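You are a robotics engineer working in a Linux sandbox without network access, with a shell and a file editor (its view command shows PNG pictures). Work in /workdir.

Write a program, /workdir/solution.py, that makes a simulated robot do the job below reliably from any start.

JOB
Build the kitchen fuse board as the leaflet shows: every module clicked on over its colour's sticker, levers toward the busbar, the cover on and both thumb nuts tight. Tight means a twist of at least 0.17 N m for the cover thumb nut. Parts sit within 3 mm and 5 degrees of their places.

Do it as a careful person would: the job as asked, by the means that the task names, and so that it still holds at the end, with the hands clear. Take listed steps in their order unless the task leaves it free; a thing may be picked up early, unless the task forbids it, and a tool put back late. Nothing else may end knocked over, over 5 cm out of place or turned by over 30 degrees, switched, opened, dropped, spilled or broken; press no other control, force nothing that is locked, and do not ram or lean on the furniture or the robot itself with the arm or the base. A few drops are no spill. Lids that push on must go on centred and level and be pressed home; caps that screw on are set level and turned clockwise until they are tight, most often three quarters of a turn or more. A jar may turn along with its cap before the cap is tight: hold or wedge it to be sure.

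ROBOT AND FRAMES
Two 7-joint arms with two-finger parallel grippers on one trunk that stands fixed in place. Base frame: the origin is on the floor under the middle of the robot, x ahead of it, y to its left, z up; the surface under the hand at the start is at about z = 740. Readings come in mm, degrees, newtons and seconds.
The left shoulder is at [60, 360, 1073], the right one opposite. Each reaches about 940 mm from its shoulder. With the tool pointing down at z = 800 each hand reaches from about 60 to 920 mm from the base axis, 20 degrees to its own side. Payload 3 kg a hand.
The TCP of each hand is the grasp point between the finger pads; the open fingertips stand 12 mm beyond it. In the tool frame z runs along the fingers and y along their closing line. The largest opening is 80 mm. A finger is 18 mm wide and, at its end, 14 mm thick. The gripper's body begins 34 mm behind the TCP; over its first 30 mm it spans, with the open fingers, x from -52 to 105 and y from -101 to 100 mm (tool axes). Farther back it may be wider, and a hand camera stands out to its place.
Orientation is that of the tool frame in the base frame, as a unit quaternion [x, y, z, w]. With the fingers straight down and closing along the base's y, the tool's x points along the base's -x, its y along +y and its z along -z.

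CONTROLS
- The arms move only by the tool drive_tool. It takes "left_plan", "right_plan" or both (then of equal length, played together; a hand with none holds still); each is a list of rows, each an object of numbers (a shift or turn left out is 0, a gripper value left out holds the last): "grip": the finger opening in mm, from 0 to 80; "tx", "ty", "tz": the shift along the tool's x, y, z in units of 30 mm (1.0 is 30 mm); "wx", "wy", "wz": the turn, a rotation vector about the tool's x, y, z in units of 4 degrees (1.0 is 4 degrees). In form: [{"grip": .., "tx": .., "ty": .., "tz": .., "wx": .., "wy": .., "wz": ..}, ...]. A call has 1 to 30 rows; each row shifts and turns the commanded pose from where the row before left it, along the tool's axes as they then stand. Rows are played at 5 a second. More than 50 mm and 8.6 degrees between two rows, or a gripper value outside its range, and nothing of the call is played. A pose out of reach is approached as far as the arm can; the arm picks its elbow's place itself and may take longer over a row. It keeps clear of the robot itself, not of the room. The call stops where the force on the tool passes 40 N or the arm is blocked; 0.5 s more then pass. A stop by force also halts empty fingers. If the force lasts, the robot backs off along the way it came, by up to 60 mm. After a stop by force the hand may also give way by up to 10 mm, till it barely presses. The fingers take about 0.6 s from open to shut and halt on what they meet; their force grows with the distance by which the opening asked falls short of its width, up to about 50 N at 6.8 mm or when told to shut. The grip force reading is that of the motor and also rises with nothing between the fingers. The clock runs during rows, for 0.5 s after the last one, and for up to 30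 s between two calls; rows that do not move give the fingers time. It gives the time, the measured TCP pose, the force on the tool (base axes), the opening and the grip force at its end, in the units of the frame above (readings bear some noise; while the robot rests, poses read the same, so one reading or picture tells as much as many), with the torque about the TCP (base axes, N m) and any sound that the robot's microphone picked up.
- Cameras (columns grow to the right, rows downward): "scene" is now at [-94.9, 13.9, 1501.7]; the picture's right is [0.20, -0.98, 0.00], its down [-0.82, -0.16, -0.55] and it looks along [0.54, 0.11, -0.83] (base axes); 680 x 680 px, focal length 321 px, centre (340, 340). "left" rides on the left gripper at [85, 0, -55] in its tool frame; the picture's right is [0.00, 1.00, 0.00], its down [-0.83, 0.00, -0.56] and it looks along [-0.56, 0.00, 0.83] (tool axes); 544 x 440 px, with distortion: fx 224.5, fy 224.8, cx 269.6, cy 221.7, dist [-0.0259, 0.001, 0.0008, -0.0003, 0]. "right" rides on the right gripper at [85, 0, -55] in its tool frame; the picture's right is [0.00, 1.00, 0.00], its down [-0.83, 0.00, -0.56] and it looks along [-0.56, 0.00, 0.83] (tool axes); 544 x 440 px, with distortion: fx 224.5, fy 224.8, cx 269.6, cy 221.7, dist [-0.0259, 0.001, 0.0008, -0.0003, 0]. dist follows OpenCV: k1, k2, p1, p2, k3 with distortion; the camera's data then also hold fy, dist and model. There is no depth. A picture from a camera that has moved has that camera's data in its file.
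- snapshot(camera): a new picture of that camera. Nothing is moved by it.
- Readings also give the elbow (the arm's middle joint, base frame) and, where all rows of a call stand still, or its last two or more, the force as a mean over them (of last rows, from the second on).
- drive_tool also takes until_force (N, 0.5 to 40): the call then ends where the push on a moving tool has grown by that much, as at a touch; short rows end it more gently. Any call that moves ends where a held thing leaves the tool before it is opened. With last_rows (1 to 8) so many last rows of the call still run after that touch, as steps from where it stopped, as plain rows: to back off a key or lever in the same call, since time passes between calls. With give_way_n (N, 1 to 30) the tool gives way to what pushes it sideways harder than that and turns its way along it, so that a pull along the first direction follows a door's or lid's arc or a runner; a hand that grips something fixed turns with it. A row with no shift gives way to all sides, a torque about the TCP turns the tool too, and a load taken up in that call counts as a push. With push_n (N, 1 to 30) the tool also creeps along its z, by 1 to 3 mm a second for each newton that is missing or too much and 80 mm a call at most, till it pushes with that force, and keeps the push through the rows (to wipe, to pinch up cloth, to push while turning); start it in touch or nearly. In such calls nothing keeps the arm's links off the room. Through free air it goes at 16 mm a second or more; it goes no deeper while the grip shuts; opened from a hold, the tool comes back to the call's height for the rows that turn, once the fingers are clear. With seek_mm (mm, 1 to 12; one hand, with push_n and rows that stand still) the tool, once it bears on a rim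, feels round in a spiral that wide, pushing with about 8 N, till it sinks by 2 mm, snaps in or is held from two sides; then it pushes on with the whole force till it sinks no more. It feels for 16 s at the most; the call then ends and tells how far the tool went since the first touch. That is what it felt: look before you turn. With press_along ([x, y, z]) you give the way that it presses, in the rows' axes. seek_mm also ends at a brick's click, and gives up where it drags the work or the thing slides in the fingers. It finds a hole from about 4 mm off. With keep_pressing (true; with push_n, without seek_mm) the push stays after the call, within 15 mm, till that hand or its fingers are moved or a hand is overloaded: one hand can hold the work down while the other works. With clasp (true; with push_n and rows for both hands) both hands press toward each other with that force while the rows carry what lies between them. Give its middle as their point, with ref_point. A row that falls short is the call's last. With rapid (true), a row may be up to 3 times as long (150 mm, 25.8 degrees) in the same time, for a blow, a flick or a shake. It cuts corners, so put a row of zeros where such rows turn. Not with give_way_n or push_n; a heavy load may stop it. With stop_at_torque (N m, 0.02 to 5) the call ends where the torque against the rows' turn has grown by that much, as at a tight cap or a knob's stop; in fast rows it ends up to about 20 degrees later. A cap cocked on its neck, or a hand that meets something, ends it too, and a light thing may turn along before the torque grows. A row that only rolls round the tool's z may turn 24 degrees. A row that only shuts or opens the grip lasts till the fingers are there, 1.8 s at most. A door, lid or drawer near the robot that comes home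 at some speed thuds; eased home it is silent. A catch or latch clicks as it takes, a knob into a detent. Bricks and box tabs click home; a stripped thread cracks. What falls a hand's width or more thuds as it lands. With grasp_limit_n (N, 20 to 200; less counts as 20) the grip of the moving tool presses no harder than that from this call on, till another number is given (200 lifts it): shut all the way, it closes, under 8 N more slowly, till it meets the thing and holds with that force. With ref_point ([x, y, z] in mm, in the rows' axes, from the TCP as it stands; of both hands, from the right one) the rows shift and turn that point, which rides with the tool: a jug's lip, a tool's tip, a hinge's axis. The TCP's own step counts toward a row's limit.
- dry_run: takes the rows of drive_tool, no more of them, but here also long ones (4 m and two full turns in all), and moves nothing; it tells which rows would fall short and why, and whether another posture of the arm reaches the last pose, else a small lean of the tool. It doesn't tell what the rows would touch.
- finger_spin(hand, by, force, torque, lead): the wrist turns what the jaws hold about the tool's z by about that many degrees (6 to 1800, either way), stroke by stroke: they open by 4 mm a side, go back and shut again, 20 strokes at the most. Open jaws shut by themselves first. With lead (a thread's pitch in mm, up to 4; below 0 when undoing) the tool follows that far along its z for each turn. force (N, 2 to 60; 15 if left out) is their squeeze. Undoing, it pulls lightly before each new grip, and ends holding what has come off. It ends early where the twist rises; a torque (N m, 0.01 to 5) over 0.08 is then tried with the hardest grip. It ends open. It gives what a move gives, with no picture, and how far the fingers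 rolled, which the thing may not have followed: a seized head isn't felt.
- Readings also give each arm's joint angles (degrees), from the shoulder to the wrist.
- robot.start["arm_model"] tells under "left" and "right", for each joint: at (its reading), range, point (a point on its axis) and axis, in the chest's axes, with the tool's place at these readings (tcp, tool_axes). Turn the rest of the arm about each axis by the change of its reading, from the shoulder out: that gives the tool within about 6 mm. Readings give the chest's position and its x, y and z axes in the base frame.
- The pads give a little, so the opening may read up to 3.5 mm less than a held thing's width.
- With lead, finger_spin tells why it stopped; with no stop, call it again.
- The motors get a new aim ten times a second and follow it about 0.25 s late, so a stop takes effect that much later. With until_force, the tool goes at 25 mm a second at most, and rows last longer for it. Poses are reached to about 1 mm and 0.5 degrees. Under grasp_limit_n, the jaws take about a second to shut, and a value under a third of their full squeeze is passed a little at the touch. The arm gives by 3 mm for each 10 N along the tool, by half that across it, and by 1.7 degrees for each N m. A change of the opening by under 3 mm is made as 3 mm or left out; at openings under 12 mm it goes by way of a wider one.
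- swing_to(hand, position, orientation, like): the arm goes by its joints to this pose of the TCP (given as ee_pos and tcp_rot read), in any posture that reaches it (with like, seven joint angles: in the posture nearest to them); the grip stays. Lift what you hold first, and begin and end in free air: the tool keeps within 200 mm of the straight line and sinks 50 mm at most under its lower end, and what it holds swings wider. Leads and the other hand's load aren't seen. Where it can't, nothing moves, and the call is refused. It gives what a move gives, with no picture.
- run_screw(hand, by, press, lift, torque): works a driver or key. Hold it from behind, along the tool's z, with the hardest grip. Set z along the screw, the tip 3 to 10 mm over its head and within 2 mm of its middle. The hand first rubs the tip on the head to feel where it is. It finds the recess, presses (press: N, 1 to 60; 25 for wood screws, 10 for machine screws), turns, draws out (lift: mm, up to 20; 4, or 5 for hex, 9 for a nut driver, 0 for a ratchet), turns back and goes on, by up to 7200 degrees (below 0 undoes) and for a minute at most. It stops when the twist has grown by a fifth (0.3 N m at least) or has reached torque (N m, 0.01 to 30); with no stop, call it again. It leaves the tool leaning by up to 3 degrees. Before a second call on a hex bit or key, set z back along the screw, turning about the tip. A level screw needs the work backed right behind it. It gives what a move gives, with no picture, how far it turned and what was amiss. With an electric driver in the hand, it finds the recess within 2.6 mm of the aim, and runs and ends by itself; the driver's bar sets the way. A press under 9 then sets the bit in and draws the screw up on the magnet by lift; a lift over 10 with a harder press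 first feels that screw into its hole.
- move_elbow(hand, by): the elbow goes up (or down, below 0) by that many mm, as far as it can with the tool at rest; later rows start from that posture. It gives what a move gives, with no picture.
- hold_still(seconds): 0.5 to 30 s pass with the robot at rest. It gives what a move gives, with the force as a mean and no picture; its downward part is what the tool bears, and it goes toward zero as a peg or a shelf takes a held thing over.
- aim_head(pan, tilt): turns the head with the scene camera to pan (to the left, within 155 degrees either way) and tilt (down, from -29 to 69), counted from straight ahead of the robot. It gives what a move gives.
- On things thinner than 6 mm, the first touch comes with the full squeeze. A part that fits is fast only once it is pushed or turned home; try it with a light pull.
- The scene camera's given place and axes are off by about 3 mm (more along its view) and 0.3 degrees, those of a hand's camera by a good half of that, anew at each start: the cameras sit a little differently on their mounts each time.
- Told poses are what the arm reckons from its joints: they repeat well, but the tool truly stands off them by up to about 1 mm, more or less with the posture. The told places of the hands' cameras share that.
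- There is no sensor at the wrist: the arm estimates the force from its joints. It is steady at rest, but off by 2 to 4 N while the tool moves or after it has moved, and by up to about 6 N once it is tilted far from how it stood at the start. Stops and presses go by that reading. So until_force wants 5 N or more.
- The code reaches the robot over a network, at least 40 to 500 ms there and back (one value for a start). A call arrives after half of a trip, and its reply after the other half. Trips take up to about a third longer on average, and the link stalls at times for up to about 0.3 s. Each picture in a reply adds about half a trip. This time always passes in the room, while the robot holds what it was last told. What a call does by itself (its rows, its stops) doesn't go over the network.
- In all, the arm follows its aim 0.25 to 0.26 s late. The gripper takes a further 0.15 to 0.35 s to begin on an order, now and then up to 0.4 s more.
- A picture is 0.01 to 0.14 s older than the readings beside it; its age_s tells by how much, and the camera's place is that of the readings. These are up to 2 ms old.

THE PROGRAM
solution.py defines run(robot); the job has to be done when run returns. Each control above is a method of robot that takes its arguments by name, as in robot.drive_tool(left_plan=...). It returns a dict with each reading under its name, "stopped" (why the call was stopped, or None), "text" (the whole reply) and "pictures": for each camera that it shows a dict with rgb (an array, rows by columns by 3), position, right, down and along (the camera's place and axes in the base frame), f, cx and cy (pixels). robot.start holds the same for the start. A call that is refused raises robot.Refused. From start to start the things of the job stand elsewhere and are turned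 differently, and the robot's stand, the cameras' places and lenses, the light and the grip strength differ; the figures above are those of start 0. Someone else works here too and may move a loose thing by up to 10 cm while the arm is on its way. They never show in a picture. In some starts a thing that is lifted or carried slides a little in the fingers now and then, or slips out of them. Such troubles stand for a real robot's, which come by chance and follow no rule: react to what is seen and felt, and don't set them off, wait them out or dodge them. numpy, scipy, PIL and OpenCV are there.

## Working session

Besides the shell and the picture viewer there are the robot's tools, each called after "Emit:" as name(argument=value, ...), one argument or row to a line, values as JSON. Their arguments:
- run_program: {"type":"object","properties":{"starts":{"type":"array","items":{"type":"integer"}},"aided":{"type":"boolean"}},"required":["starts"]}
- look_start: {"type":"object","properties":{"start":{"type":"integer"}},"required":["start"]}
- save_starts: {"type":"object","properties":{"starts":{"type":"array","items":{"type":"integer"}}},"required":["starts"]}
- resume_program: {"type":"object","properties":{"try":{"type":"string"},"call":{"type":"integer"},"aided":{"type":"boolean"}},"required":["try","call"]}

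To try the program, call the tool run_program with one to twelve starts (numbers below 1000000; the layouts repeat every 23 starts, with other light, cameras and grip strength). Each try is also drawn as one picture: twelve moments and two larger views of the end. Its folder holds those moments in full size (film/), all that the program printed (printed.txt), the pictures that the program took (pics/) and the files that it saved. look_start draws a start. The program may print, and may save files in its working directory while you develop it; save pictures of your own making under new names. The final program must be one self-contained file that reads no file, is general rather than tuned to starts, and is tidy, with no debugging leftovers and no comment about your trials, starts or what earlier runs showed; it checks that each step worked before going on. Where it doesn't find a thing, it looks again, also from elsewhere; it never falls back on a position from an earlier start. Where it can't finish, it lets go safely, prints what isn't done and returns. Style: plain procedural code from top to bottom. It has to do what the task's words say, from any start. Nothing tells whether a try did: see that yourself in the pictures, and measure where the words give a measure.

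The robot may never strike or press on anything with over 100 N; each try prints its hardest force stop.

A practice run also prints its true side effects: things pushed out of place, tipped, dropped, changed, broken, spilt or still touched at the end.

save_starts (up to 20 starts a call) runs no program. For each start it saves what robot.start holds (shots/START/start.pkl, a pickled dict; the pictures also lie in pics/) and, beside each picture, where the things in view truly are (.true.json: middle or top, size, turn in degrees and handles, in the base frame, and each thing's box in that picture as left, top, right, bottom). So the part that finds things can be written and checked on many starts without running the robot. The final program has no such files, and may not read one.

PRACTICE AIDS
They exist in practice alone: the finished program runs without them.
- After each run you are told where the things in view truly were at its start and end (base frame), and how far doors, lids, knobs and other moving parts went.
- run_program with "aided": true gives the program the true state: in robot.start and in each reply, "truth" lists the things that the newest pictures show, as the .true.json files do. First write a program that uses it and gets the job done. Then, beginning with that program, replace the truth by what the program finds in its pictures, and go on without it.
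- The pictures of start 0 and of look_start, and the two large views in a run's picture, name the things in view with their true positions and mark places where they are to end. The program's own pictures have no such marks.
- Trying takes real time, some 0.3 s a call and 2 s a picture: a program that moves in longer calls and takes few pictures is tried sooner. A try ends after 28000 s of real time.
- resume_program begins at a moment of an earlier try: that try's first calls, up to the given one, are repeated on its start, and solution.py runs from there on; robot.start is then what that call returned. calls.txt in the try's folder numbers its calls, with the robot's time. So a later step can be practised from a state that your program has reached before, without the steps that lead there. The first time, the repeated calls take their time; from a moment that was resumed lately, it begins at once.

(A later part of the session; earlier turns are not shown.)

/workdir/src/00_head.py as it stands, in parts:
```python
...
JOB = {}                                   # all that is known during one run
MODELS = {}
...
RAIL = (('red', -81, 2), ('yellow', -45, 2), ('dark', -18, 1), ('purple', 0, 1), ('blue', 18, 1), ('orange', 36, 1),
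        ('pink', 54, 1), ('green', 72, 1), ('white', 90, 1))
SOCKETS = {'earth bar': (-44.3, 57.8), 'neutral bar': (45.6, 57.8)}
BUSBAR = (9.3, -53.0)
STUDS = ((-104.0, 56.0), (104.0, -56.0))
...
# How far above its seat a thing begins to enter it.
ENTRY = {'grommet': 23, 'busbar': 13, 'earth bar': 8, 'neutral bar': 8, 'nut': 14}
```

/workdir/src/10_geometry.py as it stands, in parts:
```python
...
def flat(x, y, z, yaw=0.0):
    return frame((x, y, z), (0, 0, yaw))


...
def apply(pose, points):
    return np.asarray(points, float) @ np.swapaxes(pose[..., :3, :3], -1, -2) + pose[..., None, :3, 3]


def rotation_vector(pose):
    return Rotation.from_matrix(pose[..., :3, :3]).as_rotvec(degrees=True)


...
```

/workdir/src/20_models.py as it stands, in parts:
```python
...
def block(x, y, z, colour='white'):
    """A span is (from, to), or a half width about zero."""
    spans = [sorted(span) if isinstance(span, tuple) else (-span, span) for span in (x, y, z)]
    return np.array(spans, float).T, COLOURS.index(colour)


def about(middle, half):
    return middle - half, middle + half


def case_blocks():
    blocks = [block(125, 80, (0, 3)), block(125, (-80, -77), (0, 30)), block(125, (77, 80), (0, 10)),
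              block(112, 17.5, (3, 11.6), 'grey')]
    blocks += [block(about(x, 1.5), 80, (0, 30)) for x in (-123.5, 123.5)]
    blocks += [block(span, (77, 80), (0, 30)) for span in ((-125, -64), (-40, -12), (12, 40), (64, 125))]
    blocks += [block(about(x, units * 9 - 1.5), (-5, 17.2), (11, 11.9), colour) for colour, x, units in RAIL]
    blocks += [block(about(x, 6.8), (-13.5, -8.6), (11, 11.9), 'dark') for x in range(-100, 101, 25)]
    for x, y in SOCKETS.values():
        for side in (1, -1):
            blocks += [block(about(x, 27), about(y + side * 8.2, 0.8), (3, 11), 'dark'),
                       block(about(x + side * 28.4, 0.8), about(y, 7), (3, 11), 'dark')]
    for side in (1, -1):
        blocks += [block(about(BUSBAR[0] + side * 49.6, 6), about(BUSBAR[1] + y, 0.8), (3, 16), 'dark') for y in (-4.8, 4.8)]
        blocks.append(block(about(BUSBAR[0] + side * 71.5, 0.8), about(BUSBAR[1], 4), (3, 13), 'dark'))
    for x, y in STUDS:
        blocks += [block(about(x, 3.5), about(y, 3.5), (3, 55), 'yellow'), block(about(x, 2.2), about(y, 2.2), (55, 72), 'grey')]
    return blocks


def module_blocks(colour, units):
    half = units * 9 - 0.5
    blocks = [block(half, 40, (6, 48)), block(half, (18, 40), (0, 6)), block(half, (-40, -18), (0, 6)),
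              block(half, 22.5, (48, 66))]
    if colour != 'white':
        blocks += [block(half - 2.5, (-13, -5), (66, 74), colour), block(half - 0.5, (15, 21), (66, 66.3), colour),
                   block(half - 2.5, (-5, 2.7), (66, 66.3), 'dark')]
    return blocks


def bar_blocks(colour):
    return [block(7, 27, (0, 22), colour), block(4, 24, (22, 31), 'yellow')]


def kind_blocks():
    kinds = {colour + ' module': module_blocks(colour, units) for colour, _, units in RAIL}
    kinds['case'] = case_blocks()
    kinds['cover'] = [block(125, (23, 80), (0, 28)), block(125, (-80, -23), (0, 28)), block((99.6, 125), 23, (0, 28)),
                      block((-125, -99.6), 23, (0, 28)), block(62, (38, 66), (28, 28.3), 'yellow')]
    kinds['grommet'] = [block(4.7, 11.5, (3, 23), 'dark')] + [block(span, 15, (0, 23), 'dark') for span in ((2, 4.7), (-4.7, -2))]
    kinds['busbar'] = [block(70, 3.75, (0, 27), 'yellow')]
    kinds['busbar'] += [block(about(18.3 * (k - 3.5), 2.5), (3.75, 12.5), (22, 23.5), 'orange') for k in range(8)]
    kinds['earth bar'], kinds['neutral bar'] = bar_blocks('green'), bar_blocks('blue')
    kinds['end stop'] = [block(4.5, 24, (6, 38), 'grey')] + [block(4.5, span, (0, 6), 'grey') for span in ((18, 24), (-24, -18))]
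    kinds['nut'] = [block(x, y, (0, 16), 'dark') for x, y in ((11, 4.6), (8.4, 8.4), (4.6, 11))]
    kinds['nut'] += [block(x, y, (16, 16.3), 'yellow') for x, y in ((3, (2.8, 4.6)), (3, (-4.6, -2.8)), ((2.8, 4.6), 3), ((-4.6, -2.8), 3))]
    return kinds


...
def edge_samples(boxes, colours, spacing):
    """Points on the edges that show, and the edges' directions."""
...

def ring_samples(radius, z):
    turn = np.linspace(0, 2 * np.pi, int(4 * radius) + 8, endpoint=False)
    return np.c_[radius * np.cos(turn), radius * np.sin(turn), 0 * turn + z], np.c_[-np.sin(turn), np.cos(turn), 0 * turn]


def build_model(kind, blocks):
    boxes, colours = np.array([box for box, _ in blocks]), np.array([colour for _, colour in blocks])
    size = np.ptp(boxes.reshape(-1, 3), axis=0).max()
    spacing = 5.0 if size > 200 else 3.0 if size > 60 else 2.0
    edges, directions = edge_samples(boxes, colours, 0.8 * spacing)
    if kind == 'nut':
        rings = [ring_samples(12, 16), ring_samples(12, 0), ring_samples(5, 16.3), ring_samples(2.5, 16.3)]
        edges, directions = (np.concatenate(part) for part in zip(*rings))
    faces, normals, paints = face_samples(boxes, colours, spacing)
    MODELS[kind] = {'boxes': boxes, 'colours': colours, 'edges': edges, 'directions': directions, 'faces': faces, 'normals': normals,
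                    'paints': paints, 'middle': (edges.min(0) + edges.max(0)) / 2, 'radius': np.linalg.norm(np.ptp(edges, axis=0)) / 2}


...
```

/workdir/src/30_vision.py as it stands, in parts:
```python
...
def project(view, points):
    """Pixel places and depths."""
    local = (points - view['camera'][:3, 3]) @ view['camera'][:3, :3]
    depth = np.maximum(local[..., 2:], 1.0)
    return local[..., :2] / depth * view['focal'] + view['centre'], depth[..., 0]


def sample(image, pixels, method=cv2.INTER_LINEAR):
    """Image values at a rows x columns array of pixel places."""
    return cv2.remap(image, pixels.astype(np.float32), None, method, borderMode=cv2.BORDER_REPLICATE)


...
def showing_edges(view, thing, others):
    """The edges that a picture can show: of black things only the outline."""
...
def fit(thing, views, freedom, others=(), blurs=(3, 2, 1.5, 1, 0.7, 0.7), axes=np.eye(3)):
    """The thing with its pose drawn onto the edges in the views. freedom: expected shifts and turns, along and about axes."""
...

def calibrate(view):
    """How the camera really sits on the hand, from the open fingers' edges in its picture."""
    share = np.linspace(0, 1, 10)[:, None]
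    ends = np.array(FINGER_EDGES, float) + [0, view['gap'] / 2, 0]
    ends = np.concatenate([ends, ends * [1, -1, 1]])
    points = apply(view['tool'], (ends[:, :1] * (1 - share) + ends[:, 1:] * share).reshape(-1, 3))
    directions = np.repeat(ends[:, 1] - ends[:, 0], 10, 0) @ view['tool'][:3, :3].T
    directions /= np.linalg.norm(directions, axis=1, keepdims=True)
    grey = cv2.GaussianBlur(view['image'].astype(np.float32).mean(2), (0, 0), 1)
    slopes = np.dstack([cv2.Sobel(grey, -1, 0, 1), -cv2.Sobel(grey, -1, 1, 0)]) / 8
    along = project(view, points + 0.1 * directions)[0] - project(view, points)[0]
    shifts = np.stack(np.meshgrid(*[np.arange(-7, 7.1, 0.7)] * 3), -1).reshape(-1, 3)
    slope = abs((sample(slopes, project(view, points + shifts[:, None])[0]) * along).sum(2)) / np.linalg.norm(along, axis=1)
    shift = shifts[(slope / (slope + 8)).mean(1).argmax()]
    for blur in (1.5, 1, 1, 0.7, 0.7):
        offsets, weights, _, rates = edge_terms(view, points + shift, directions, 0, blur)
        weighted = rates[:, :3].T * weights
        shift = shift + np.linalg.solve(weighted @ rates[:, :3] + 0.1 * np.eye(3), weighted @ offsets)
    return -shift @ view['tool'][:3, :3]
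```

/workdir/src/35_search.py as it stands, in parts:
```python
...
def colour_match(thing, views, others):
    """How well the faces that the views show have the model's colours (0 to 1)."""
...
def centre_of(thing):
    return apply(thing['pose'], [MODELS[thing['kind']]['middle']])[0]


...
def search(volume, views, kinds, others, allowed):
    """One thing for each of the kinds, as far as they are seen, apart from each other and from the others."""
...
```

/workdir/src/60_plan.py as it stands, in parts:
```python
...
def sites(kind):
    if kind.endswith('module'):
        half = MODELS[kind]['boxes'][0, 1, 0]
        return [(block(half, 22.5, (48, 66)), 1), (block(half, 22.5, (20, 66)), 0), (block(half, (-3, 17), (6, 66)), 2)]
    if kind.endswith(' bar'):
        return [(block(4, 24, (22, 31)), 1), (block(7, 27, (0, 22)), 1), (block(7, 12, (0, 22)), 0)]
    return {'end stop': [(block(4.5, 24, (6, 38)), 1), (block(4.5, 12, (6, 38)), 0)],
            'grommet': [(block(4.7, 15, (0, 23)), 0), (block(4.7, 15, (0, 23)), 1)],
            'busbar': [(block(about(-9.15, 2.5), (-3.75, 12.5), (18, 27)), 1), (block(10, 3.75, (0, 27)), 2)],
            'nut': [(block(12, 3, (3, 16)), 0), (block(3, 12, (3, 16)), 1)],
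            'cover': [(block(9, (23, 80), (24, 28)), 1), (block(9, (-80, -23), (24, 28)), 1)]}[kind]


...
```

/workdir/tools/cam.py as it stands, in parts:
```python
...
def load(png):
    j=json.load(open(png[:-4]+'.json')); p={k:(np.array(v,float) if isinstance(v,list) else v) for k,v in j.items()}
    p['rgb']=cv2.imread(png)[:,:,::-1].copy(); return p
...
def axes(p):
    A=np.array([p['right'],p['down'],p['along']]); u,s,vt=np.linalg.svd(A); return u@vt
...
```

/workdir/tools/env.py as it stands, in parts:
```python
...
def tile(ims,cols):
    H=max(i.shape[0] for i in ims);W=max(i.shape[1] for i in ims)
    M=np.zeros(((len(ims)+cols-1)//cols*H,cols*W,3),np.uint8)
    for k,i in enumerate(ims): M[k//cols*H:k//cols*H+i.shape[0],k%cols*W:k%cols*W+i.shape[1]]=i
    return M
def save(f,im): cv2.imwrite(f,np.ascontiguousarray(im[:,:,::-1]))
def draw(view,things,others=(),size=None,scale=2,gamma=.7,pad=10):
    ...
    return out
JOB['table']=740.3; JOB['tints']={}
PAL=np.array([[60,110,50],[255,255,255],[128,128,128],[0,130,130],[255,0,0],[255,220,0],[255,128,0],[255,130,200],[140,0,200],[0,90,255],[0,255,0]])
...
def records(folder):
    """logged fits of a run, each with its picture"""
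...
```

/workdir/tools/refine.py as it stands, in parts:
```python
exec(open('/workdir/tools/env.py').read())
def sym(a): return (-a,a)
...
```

View /workdir/view/b.png

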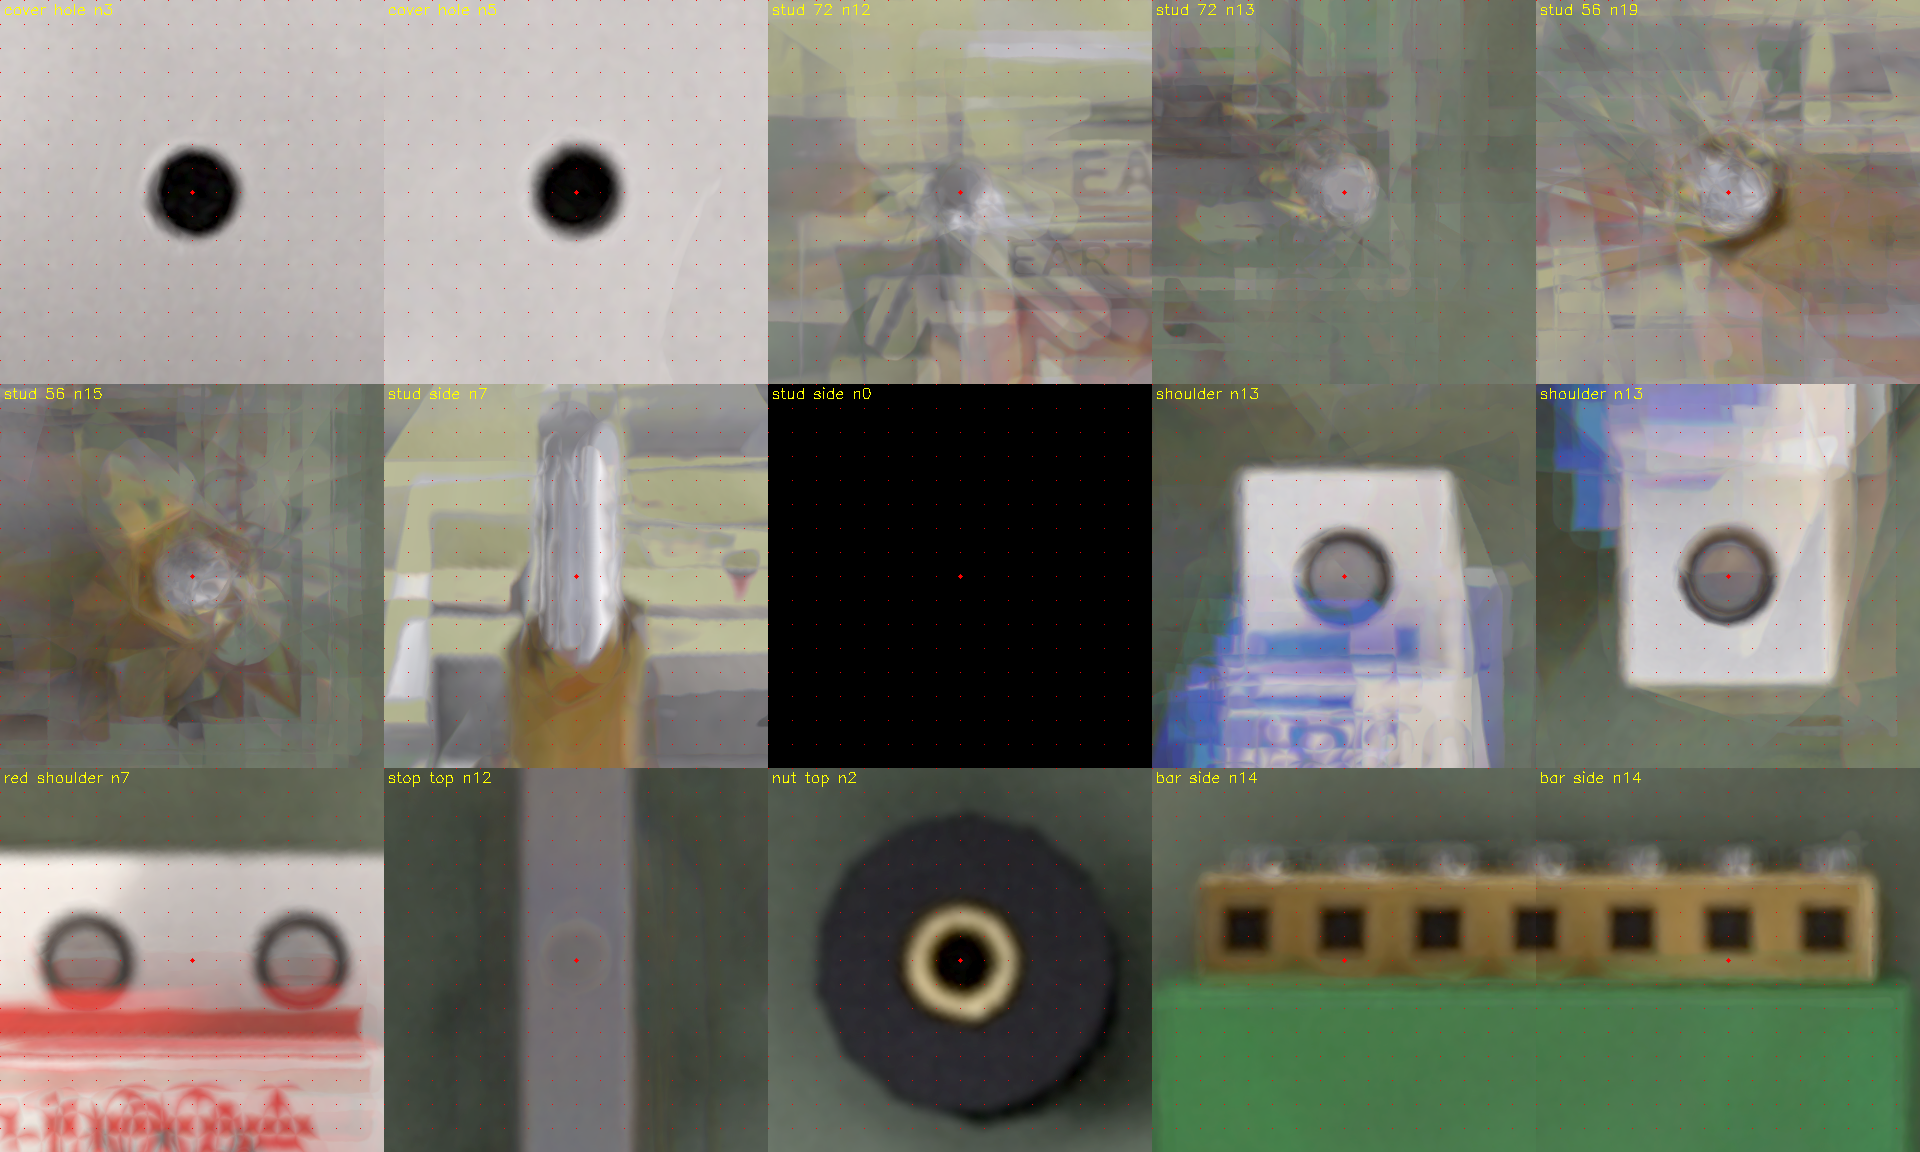

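View /workdir/view/a.png

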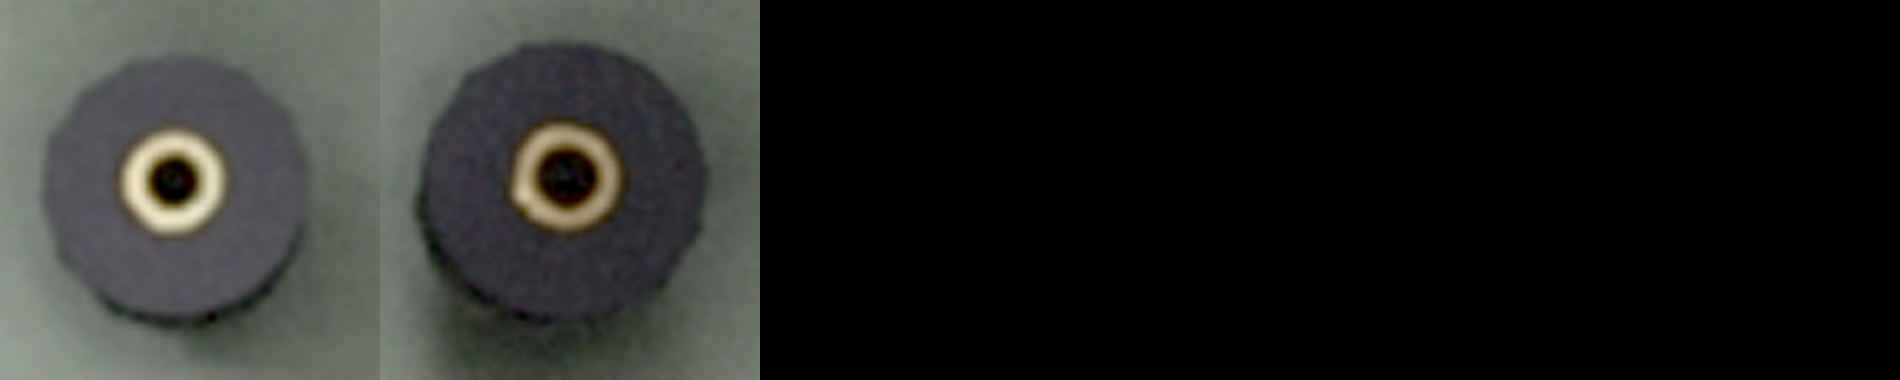

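```bash
cd /workdir && cat > tools/edit.py <<'E'
def sub(f,a,b):
    s=open(f).read(); assert s.count(a)==1,(f,a,s.count(a)); open(f,'w').write(s.replace(a,b))
def func(f,name,new):
    """replace a top-level function (new='' deletes it)"""
    import re
    s=open(f).read(); m=re.search(r'^def %s\(.*?(?=^\S|\Z)'%name,s,re.S|re.M); assert m,(f,name)
    tail=s[m.end():]; open(f,'w').write(s[:m.start()]+(new.strip('\n')+('\n\n\n' if tail else '\n') if new else '')+tail)
E
python - <<'E'
exec(open('tools/edit.py').read())
sub('src/00_head.py',"SOCKETS = {'earth bar': (-44.3, 57.8), 'neutral bar': (45.6, 57.8)}\nBUSBAR = (9.3, -53.0)","SOCKETS = {'earth bar': (-45.0, 57.8), 'neutral bar': (45.0, 57.8)}\nBUSBAR = (10.0, -53.0)")
sub('src/00_head.py',"'busbar': 13, 'earth bar': 8, 'neutral bar': 8","'busbar': 11, 'earth bar': 7, 'neutral bar': 7")
func('src/20_models.py','case_blocks','''
def case_blocks():
    blocks = [block(125, 80, (0, 3)), block(125, (-80, -77), (0, 30)), block(125, (77, 80), (0, 10)),
              block(112.3, 17.5, (3, 11.3), 'grey')]
    blocks += [block(about(x, 1.5), 80, (0, 30)) for x in (-123.5, 123.5)]
    blocks += [block(span, (77, 80), (0, 30)) for span in ((-125, -64), (-40, -12), (12, 40), (64, 125))]
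    blocks += [block(about(x, units * 9 - 1.5), (-4.9, 17.35), (11, 11.6), colour) for colour, x, units in RAIL]
    blocks += [block(about(x, 6.9), (-13.4, -8.45), (11, 11.6), 'dark') for x in range(-100, 101, 25)]
    for side in (1, -1):
        for x, y in SOCKETS.values():
            blocks += [block(about(x, 27.4), about(y + side * 8.7, 1), (3, 9.4), 'dark'),
                       block(about(x + side * 29, 1.3), about(y, 7.6), (3, 9.4), 'dark')]
        blocks += [block(about(BUSBAR[0] + side * 50, 5.7), about(BUSBAR[1] + y, 1), (3, 14), 'dark') for y in (-5.25, 5.25)]
        blocks.append(block(about(BUSBAR[0] + side * 72, 1.25), about(BUSBAR[1], 4.7), (3, 11.9), 'dark'))
    for x, y in STUDS:
        blocks += [block(about(x, 4.5), about(y, 4.5), (3, 55), 'yellow'), block(about(x, 2.7), about(y, 2.7), (55, 72), 'grey')]
    return blocks
''')
sub('src/20_models.py',"""        blocks += [block(half - 2.5, (-13, -5), (66, 74), colour), block(half - 0.5, (15, 21), (66, 66.3), colour),
                   block(half - 2.5, (-5, 2.7), (66, 66.3), 'dark')]""","""        blocks += [block(half - 2, (-12.8, -5), (66, 73.7), colour), block(half - 0.6, (15.1, 21.2), (66, 66.3), colour),
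                   block(half - 1.6, (-5, 2.8), (66, 66.3), 'dark')]""")
sub('src/20_models.py',"[block(7, 27, (0, 22), colour), block(4, 24, (22, 31), 'yellow')]","[block(6.9, 27, (0, 22), colour), block(4, 24, (22, 31), 'yellow')]")
sub('src/20_models.py',"[block(4.7, 11.5, (3, 23), 'dark')] + [block(span, 15, (0, 23), 'dark') for span in ((2, 4.7), (-4.7, -2))]","[block(5.8, 11.5, (3, 22.8), 'dark')] + [block(span, 14.7, (0, 22.8), 'dark') for span in ((2.2, 5.8), (-5.8, -2.2))]")
sub('src/20_models.py',"""[block(70, 3.75, (0, 27), 'yellow')]
    kinds['busbar'] += [block(about(18.3 * (k - 3.5), 2.5), (3.75, 12.5), (22, 23.5), 'orange') for k in range(8)]""","""[block(69.9, 3.65, (0, 27), 'yellow')]
    kinds['busbar'] += [block(about(x, 2.4), (3.65, 12.25), (22.8, 24), 'orange') for x in range(-64, 63, 18)]""")
func('src/20_models.py','ring_samples','''
def rings_of(kind):
    """The round edges of a thing, all level: x, y, z and radius."""
    if kind.endswith('module') and kind != 'white module':
        return [(x, y, 48.1, 4) for x in ((-9, 9) if kind in ('red module', 'yellow module') else (0,)) for y in (-31, 31)]
    return {'cover': [(x, y, 28.1, 3.5) for x, y in STUDS],
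            'nut': [(0, 0, 16, 12), (0, 0, 0, 12), (0, 0, 16.3, 4.8), (0, 0, 16.3, 2.7)]}.get(kind, [])


def ring_samples(x, y, z, radius):
    turn = np.linspace(0, 2 * np.pi, int(3 * radius) + 6, endpoint=False)
    return np.c_[x + radius * np.cos(turn), y + radius * np.sin(turn), z + 0 * turn], np.c_[-np.sin(turn), np.cos(turn), 0 * turn]
''')
sub('src/20_models.py',"""    edges, directions = edge_samples(boxes, colours, 0.8 * spacing)
    if kind == 'nut':
        rings = [ring_samples(12, 16), ring_samples(12, 0), ring_samples(5, 16.3), ring_samples(2.5, 16.3)]
        edges, directions = (np.concatenate(part) for part in zip(*rings))
""","""    straight = [] if kind == 'nut' else [edge_samples(boxes, colours, 0.8 * spacing)]
    edges, directions = (np.concatenate(part) for part in zip(*straight, *(ring_samples(*ring) for ring in rings_of(kind))))
""")
sub('src/60_plan.py',"[(block(4.7, 15, (0, 23)), 0), (block(4.7, 15, (0, 23)), 1)]","[(block(6, 15, (0, 23)), 0), (block(6, 15, (0, 23)), 1)]")
sub('src/60_plan.py',"block(about(-9.15, 2.5), (-3.75, 12.5), (18, 27))","block(about(-1, 11), (-3.65, 12.25), (18, 27))")
sub('src/90_run.py',"740.3","740.0")
sub('tools/env.py',"JOB['table']=740.3","JOB['table']=740.0")
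sub('src/30_vision.py','def calibrate(view):','''def edge_support(view, points, directions, moves):
    """For each of the moves (poses in the base frame), how well the moved edges lie on edges of the picture (0 to 1)."""
    smooth = cv2.GaussianBlur(255 * (view['image'] / np.float32(255)) ** 0.75, (0, 0), 0.8)
    across, down = (cv2.Sobel(smooth, -1, *order) / 8 for order in ((1, 0), (0, 1)))
    tensor = np.dstack([(across * across).sum(2), 2 * (across * down).sum(2), (down * down).sum(2)])
    along = project(view, points + 0.1 * directions)[0] - project(view, points)[0]
    length = np.linalg.norm(along, axis=1) + 1e-9
    x, y = along[:, 1] / length, -along[:, 0] / length
    shares, support = np.minimum(1, 15 * length), []
    for first in range(0, len(moves), 1000):
        values = sample(tensor, project(view, apply(moves[first:first + 1000], points))[0])
        slope = np.sqrt(np.maximum((values * np.float32(np.c_[x * x, x * y, y * y])).sum(2), 0))
        support.append(slope / (slope + 10) @ shares / shares.sum())
    return np.concatenate(support)


def likely_poses(thing, view, others, axes, spans, count):
    """Poses from which to fit a thing that may have moved. spans: the shifts and turns to try, along and about the axes."""
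    model, seen = MODELS[thing['kind']], showing_edges(view, thing, others)
    if seen.sum() < 10:
        return []
    seen = np.flatnonzero(seen)[::seen.sum() // 200 + 1]
    steps = np.stack(np.meshgrid(*spans, indexing='ij'), -1).reshape(-1, 6)
    moves, centre = np.tile(np.eye(4), (len(steps), 1, 1)), centre_of(thing)
    moves[:, :3, :3] = Rotation.from_rotvec(steps[:, 3:] @ axes.T, degrees=True).as_matrix()
    moves[:, :3, 3] = centre + steps[:, :3] @ axes.T - moves[:, :3, :3] @ centre
    support = edge_support(view, apply(thing['pose'], model['edges'][seen]), model['directions'][seen] @ thing['pose'][:3, :3].T, moves)
    steps[:, 3:] *= np.radians(model['radius'])
    poses = []
    for _ in range(count):
        best = support.argmax()
        poses.append(moves[best] @ thing['pose'])
        support[np.linalg.norm(steps - steps[best], axis=1) < 3] = 0
    return poses


def calibrate(view):''')
E
cat > /tmp/t.py <<'E'
exec(open('/workdir/tools/env.py').read())
ims=[]; JOB['tints']=pickle.load(open('runs/011_start23/state0026.pkl','rb'))['tints']
for f in ('runs/011_start23','runs/012_start23'):
  R=records(f); first={}
  for r in R:
    if r['tag']!='load': continue
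    v=r['view']; key=(r['kind'],r['left'],v['hand'],round(v['gap']))
    g=first.setdefault(key,np.linalg.inv(r['start'])@v['tool'])
    st={'kind':r['kind'],'pose':v['tool']@np.linalg.inv(g)}; ax=v['tool'][:3,:3]
    c=[q for q in R if q['call']==r['call'] and q['tag']=='case']; others=[{'kind':'case','pose':c[0]['pose']}] if c else []
    if r['kind']=='purple module': others.append({'kind':'dark module','pose':c[0]['pose']@flat(-18,0,6)})
    t0=time.time(); rad=MODELS[r['kind']]['radius']
    P=likely_poses(st,v,others,ax,(np.arange(-7,7.1,.8),[0],np.arange(-5,14,.8),[0],np.arange(-8,8.1,1)*min(1.5,60/rad),[0]),4)
    F=[fit(dict(st,pose=p),[v],np.array([.7,.4,.7,.4,1,.4]),others,blurs=(1.5,1,1,.7,.7,.7),axes=ax) for p in [st['pose']]+P]
    print(r['call'],r['kind'],' | '.join('%s %.1f s%.2f c%.2f'%(((centre_of(x)-centre_of(st))@ax)[::2].round(1),(rotation_vector(x['pose']@np.linalg.inv(st['pose']))@ax)[1],x['sharpness'],colour_match(x,[v],others)) for x in F),'%.2fs'%(time.time()-t0))
    ims.append(draw(v,[max(F,key=lambda x:x['sharpness'])],others,size=310,gamma=.55,pad=14)[:310,:310])
save('view/a.png',tile(ims,6))
E
python /tmp/t.py
```

```text
47 grommet [-1.1  0.5] 0.6 s0.63 c0.58 | [-2.1  1.2] 1.4 s0.67 c0.59 | [-3.4  2.6] -4.3 s0.64 c0.60 | [-2.3  1.8] -12.1 s0.64 c0.60 | [-4.5  3.9] -10.4 s0.58 c0.59 0.20s
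53 grommet [-1.3  0.5] 0.3 s0.64 c0.58 | [-2.9  2. ] -4.4 s0.68 c0.60 | [-1.8  0.9] 1.6 s0.68 c0.58 | [-3.9  3.2] -10.3 s0.64 c0.60 | [-2.   1.4] -12.0 s0.67 c0.60 0.17s
64 grommet [-0.8  0.6] -0.0 s0.61 c0.56 | [-3.6  2.9] -7.4 s0.68 c0.58 | [-2.4  1.5] 1.4 s0.69 c0.55 | [-4.3  3.2] -0.5 s0.64 c0.57 | [-1.9  1.2] -11.9 s0.67 c0.57 0.17s
135 grommet [-1.   0.1] -0.5 s0.55 c0.96 | [-0.6 -0.5] -1.0 s0.55 c0.95 | [-2.1  0.1] 5.9 s0.55 c0.92 | [ 1.4 -2.4] -3.3 s0.49 c0.94 | [-3.7  1.3] 11.7 s0.53 c0.96 0.17s
141 grommet [-0.8  0. ] -0.3 s0.45 c0.94 | [-5.9 -4.7] 9.0 s0.33 c0.97 | [-1.7  0.7] 1.1 s0.45 c0.91 | [-3.5  2.2] 4.2 s0.42 c0.93 | [-2.4 -0. ] 11.8 s0.40 c0.93 0.18s
149 grommet [-0.8  0.1] -0.4 s0.42 c0.92 | [-1.  -1.6] 11.7 s0.35 c0.89 | [-4.8 -5.3] 12.1 s0.34 c0.84 | [-1.   0.2] -0.3 s0.40 c0.92 | [-2.9  1.6] 2.8 s0.40 c0.95 0.18s
175 grommet [-0.4 -0.4] -0.1 s0.27 c0.95 | [-1.6 -0. ] -3.5 s0.39 c0.93 | [-3.9  1.5] -0.5 s0.39 c0.94 | [ 0.8 -1.6] -6.5 s0.40 c0.94 | [-6.1  3.1] 2.8 s0.37 c0.94 0.17s
199 grommet [-0.5 -0.3] 0.1 s0.67 c0.94 | [0.2 0.3] 5.8 s0.59 c0.87 | [ 0.4 -1.1] 0.8 s0.67 c0.86 | [-2.2  2.5] 3.9 s0.60 c0.92 | [-4.6  4.7] 2.9 s0.46 c0.93 0.17s
202 grommet [-0.3 -0.3] 0.1 s0.61 c0.92 | [-0.7  1.5] 4.0 s0.57 c0.95 | [ 0.9 -1.3] 1.1 s0.58 c0.84 | [-2.4  2.7] 3.0 s0.51 c0.94 | [ 2.7 -1.5] 8.5 s0.51 c0.82 0.17s
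213 grommet [ 0. -0.] -0.1 s0.22 c0.33 | [-2.3 13.1] -11.9 s0.36 c0.22 | [-5.4 13.4] -9.0 s0.27 c0.21 | [ 0.9 10.8] -12.0 s0.38 c0.20 | [-6.3 13.4] -0.1 s0.23 c0.15 0.15s
237 busbar [-0.3  1. ] -0.6 s0.49 c0.71 | [ 2.8 -0.4] -0.3 s0.57 c0.73 | [2.6 1.1] 1.3 s0.50 c0.65 | [1.7 0.4] -1.3 s0.58 c0.74 | [2.8 3.6] 3.1 s0.48 c0.65 0.20s
243 busbar [-0.1  1. ] -0.5 s0.52 c0.68 | [ 2.4 -0.1] -0.6 s0.58 c0.77 | [2.7 0.4] 1.0 s0.50 c0.65 | [1.1 1. ] -1.1 s0.58 c0.77 | [3.  2.9] 3.2 s0.44 c0.65 0.19s
253 busbar [ 1.1 -0.6] 0.9 s0.48 c0.75 | [ 2.3 -0.2] 2.1 s0.57 c0.83 | [ 3.  -0.7] 2.5 s0.56 c0.84 | [ 2.  -1.8] -0.2 s0.52 c0.69 | [3.6 2.2] 5.9 s0.46 c0.66 0.19s
304 dark module [-1.2  1.9] 1.2 s0.35 c0.59 | [-2.4  6.6] -1.4 s0.59 c0.64 | [-2.1  6.2] -1.7 s0.59 c0.65 | [-2.8  7. ] -1.1 s0.57 c0.64 | [-2.6  7.3] 0.3 s0.50 c0.63 0.21s
309 dark module [-0.9  0.8] -0.3 s0.22 c0.48 | [-2.5  6.8] -1.1 s0.51 c0.53 | [-2.1  6.3] -1.4 s0.51 c0.53 | [-2.9  7.2] -0.6 s0.49 c0.53 | [-0.4  7.7] 3.9 s0.37 c0.51 0.22s
314 dark module [-1.2  1.4] 1.0 s0.25 c0.48 | [-2.5  6.9] -1.0 s0.51 c0.54 | [-2.9  7.5] -0.5 s0.49 c0.54 | [-2.2  6.4] -1.4 s0.50 c0.54 | [-1.7  7.6] 1.7 s0.43 c0.54 0.21s
319 dark module [-1.   1.3] 1.8 s0.28 c0.49 | [-2.6  6.8] -1.3 s0.51 c0.56 | [-2.1  6.3] -1.7 s0.50 c0.56 | [-3.   7.3] -1.0 s0.49 c0.56 | [-1.9  7.7] 1.8 s0.39 c0.56 0.21s
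358 dark module [-0.5  0.3] 0.0 s0.22 c0.47 | [-3.1  6.7] -2.4 s0.52 c0.55 | [-2.8  6.4] -2.6 s0.51 c0.55 | [-2.7  7.5] 0.0 s0.44 c0.53 | [-3.7  7.2] -2.1 s0.49 c0.54 0.22s
382 purple module [-0.   1.1] -0.2 s0.48 c0.50 | [-0.1  1.4] -0.4 s0.52 c0.49 | [0.2 1.2] -0.8 s0.52 c0.49 | [-0.3  1.6] 0.0 s0.51 c0.49 | [0.3 1.7] 1.5 s0.45 c0.50 0.19s
386 purple module [-0.   1.4] 0.2 s0.47 c0.39 | [-0.6  1.6] -0.4 s0.50 c0.39 | [0.1 1.4] 0.6 s0.52 c0.40 | [-2.   1.6] -4.3 s0.42 c0.34 | [0.4 1.5] 1.3 s0.50 c0.39 0.21s
391 purple module [0.  1.3] 0.3 s0.49 c0.41 | [-0.5  1.6] -0.4 s0.50 c0.40 | [0.1 1.4] 0.5 s0.53 c0.42 | [-2.   1.6] -4.4 s0.43 c0.37 | [0.4 1.5] 1.3 s0.50 c0.41 0.20s
432 purple module [-0.1  1.3] 1.4 s0.38 c0.44 | [-1.2  1.6] -2.3 s0.55 c0.46 | [-0.6  1.4] -1.5 s0.55 c0.46 | [-2.3  1.7] -3.7 s0.50 c0.45 | [-0.7  1.3] -2.2 s0.55 c0.46 0.19s
```

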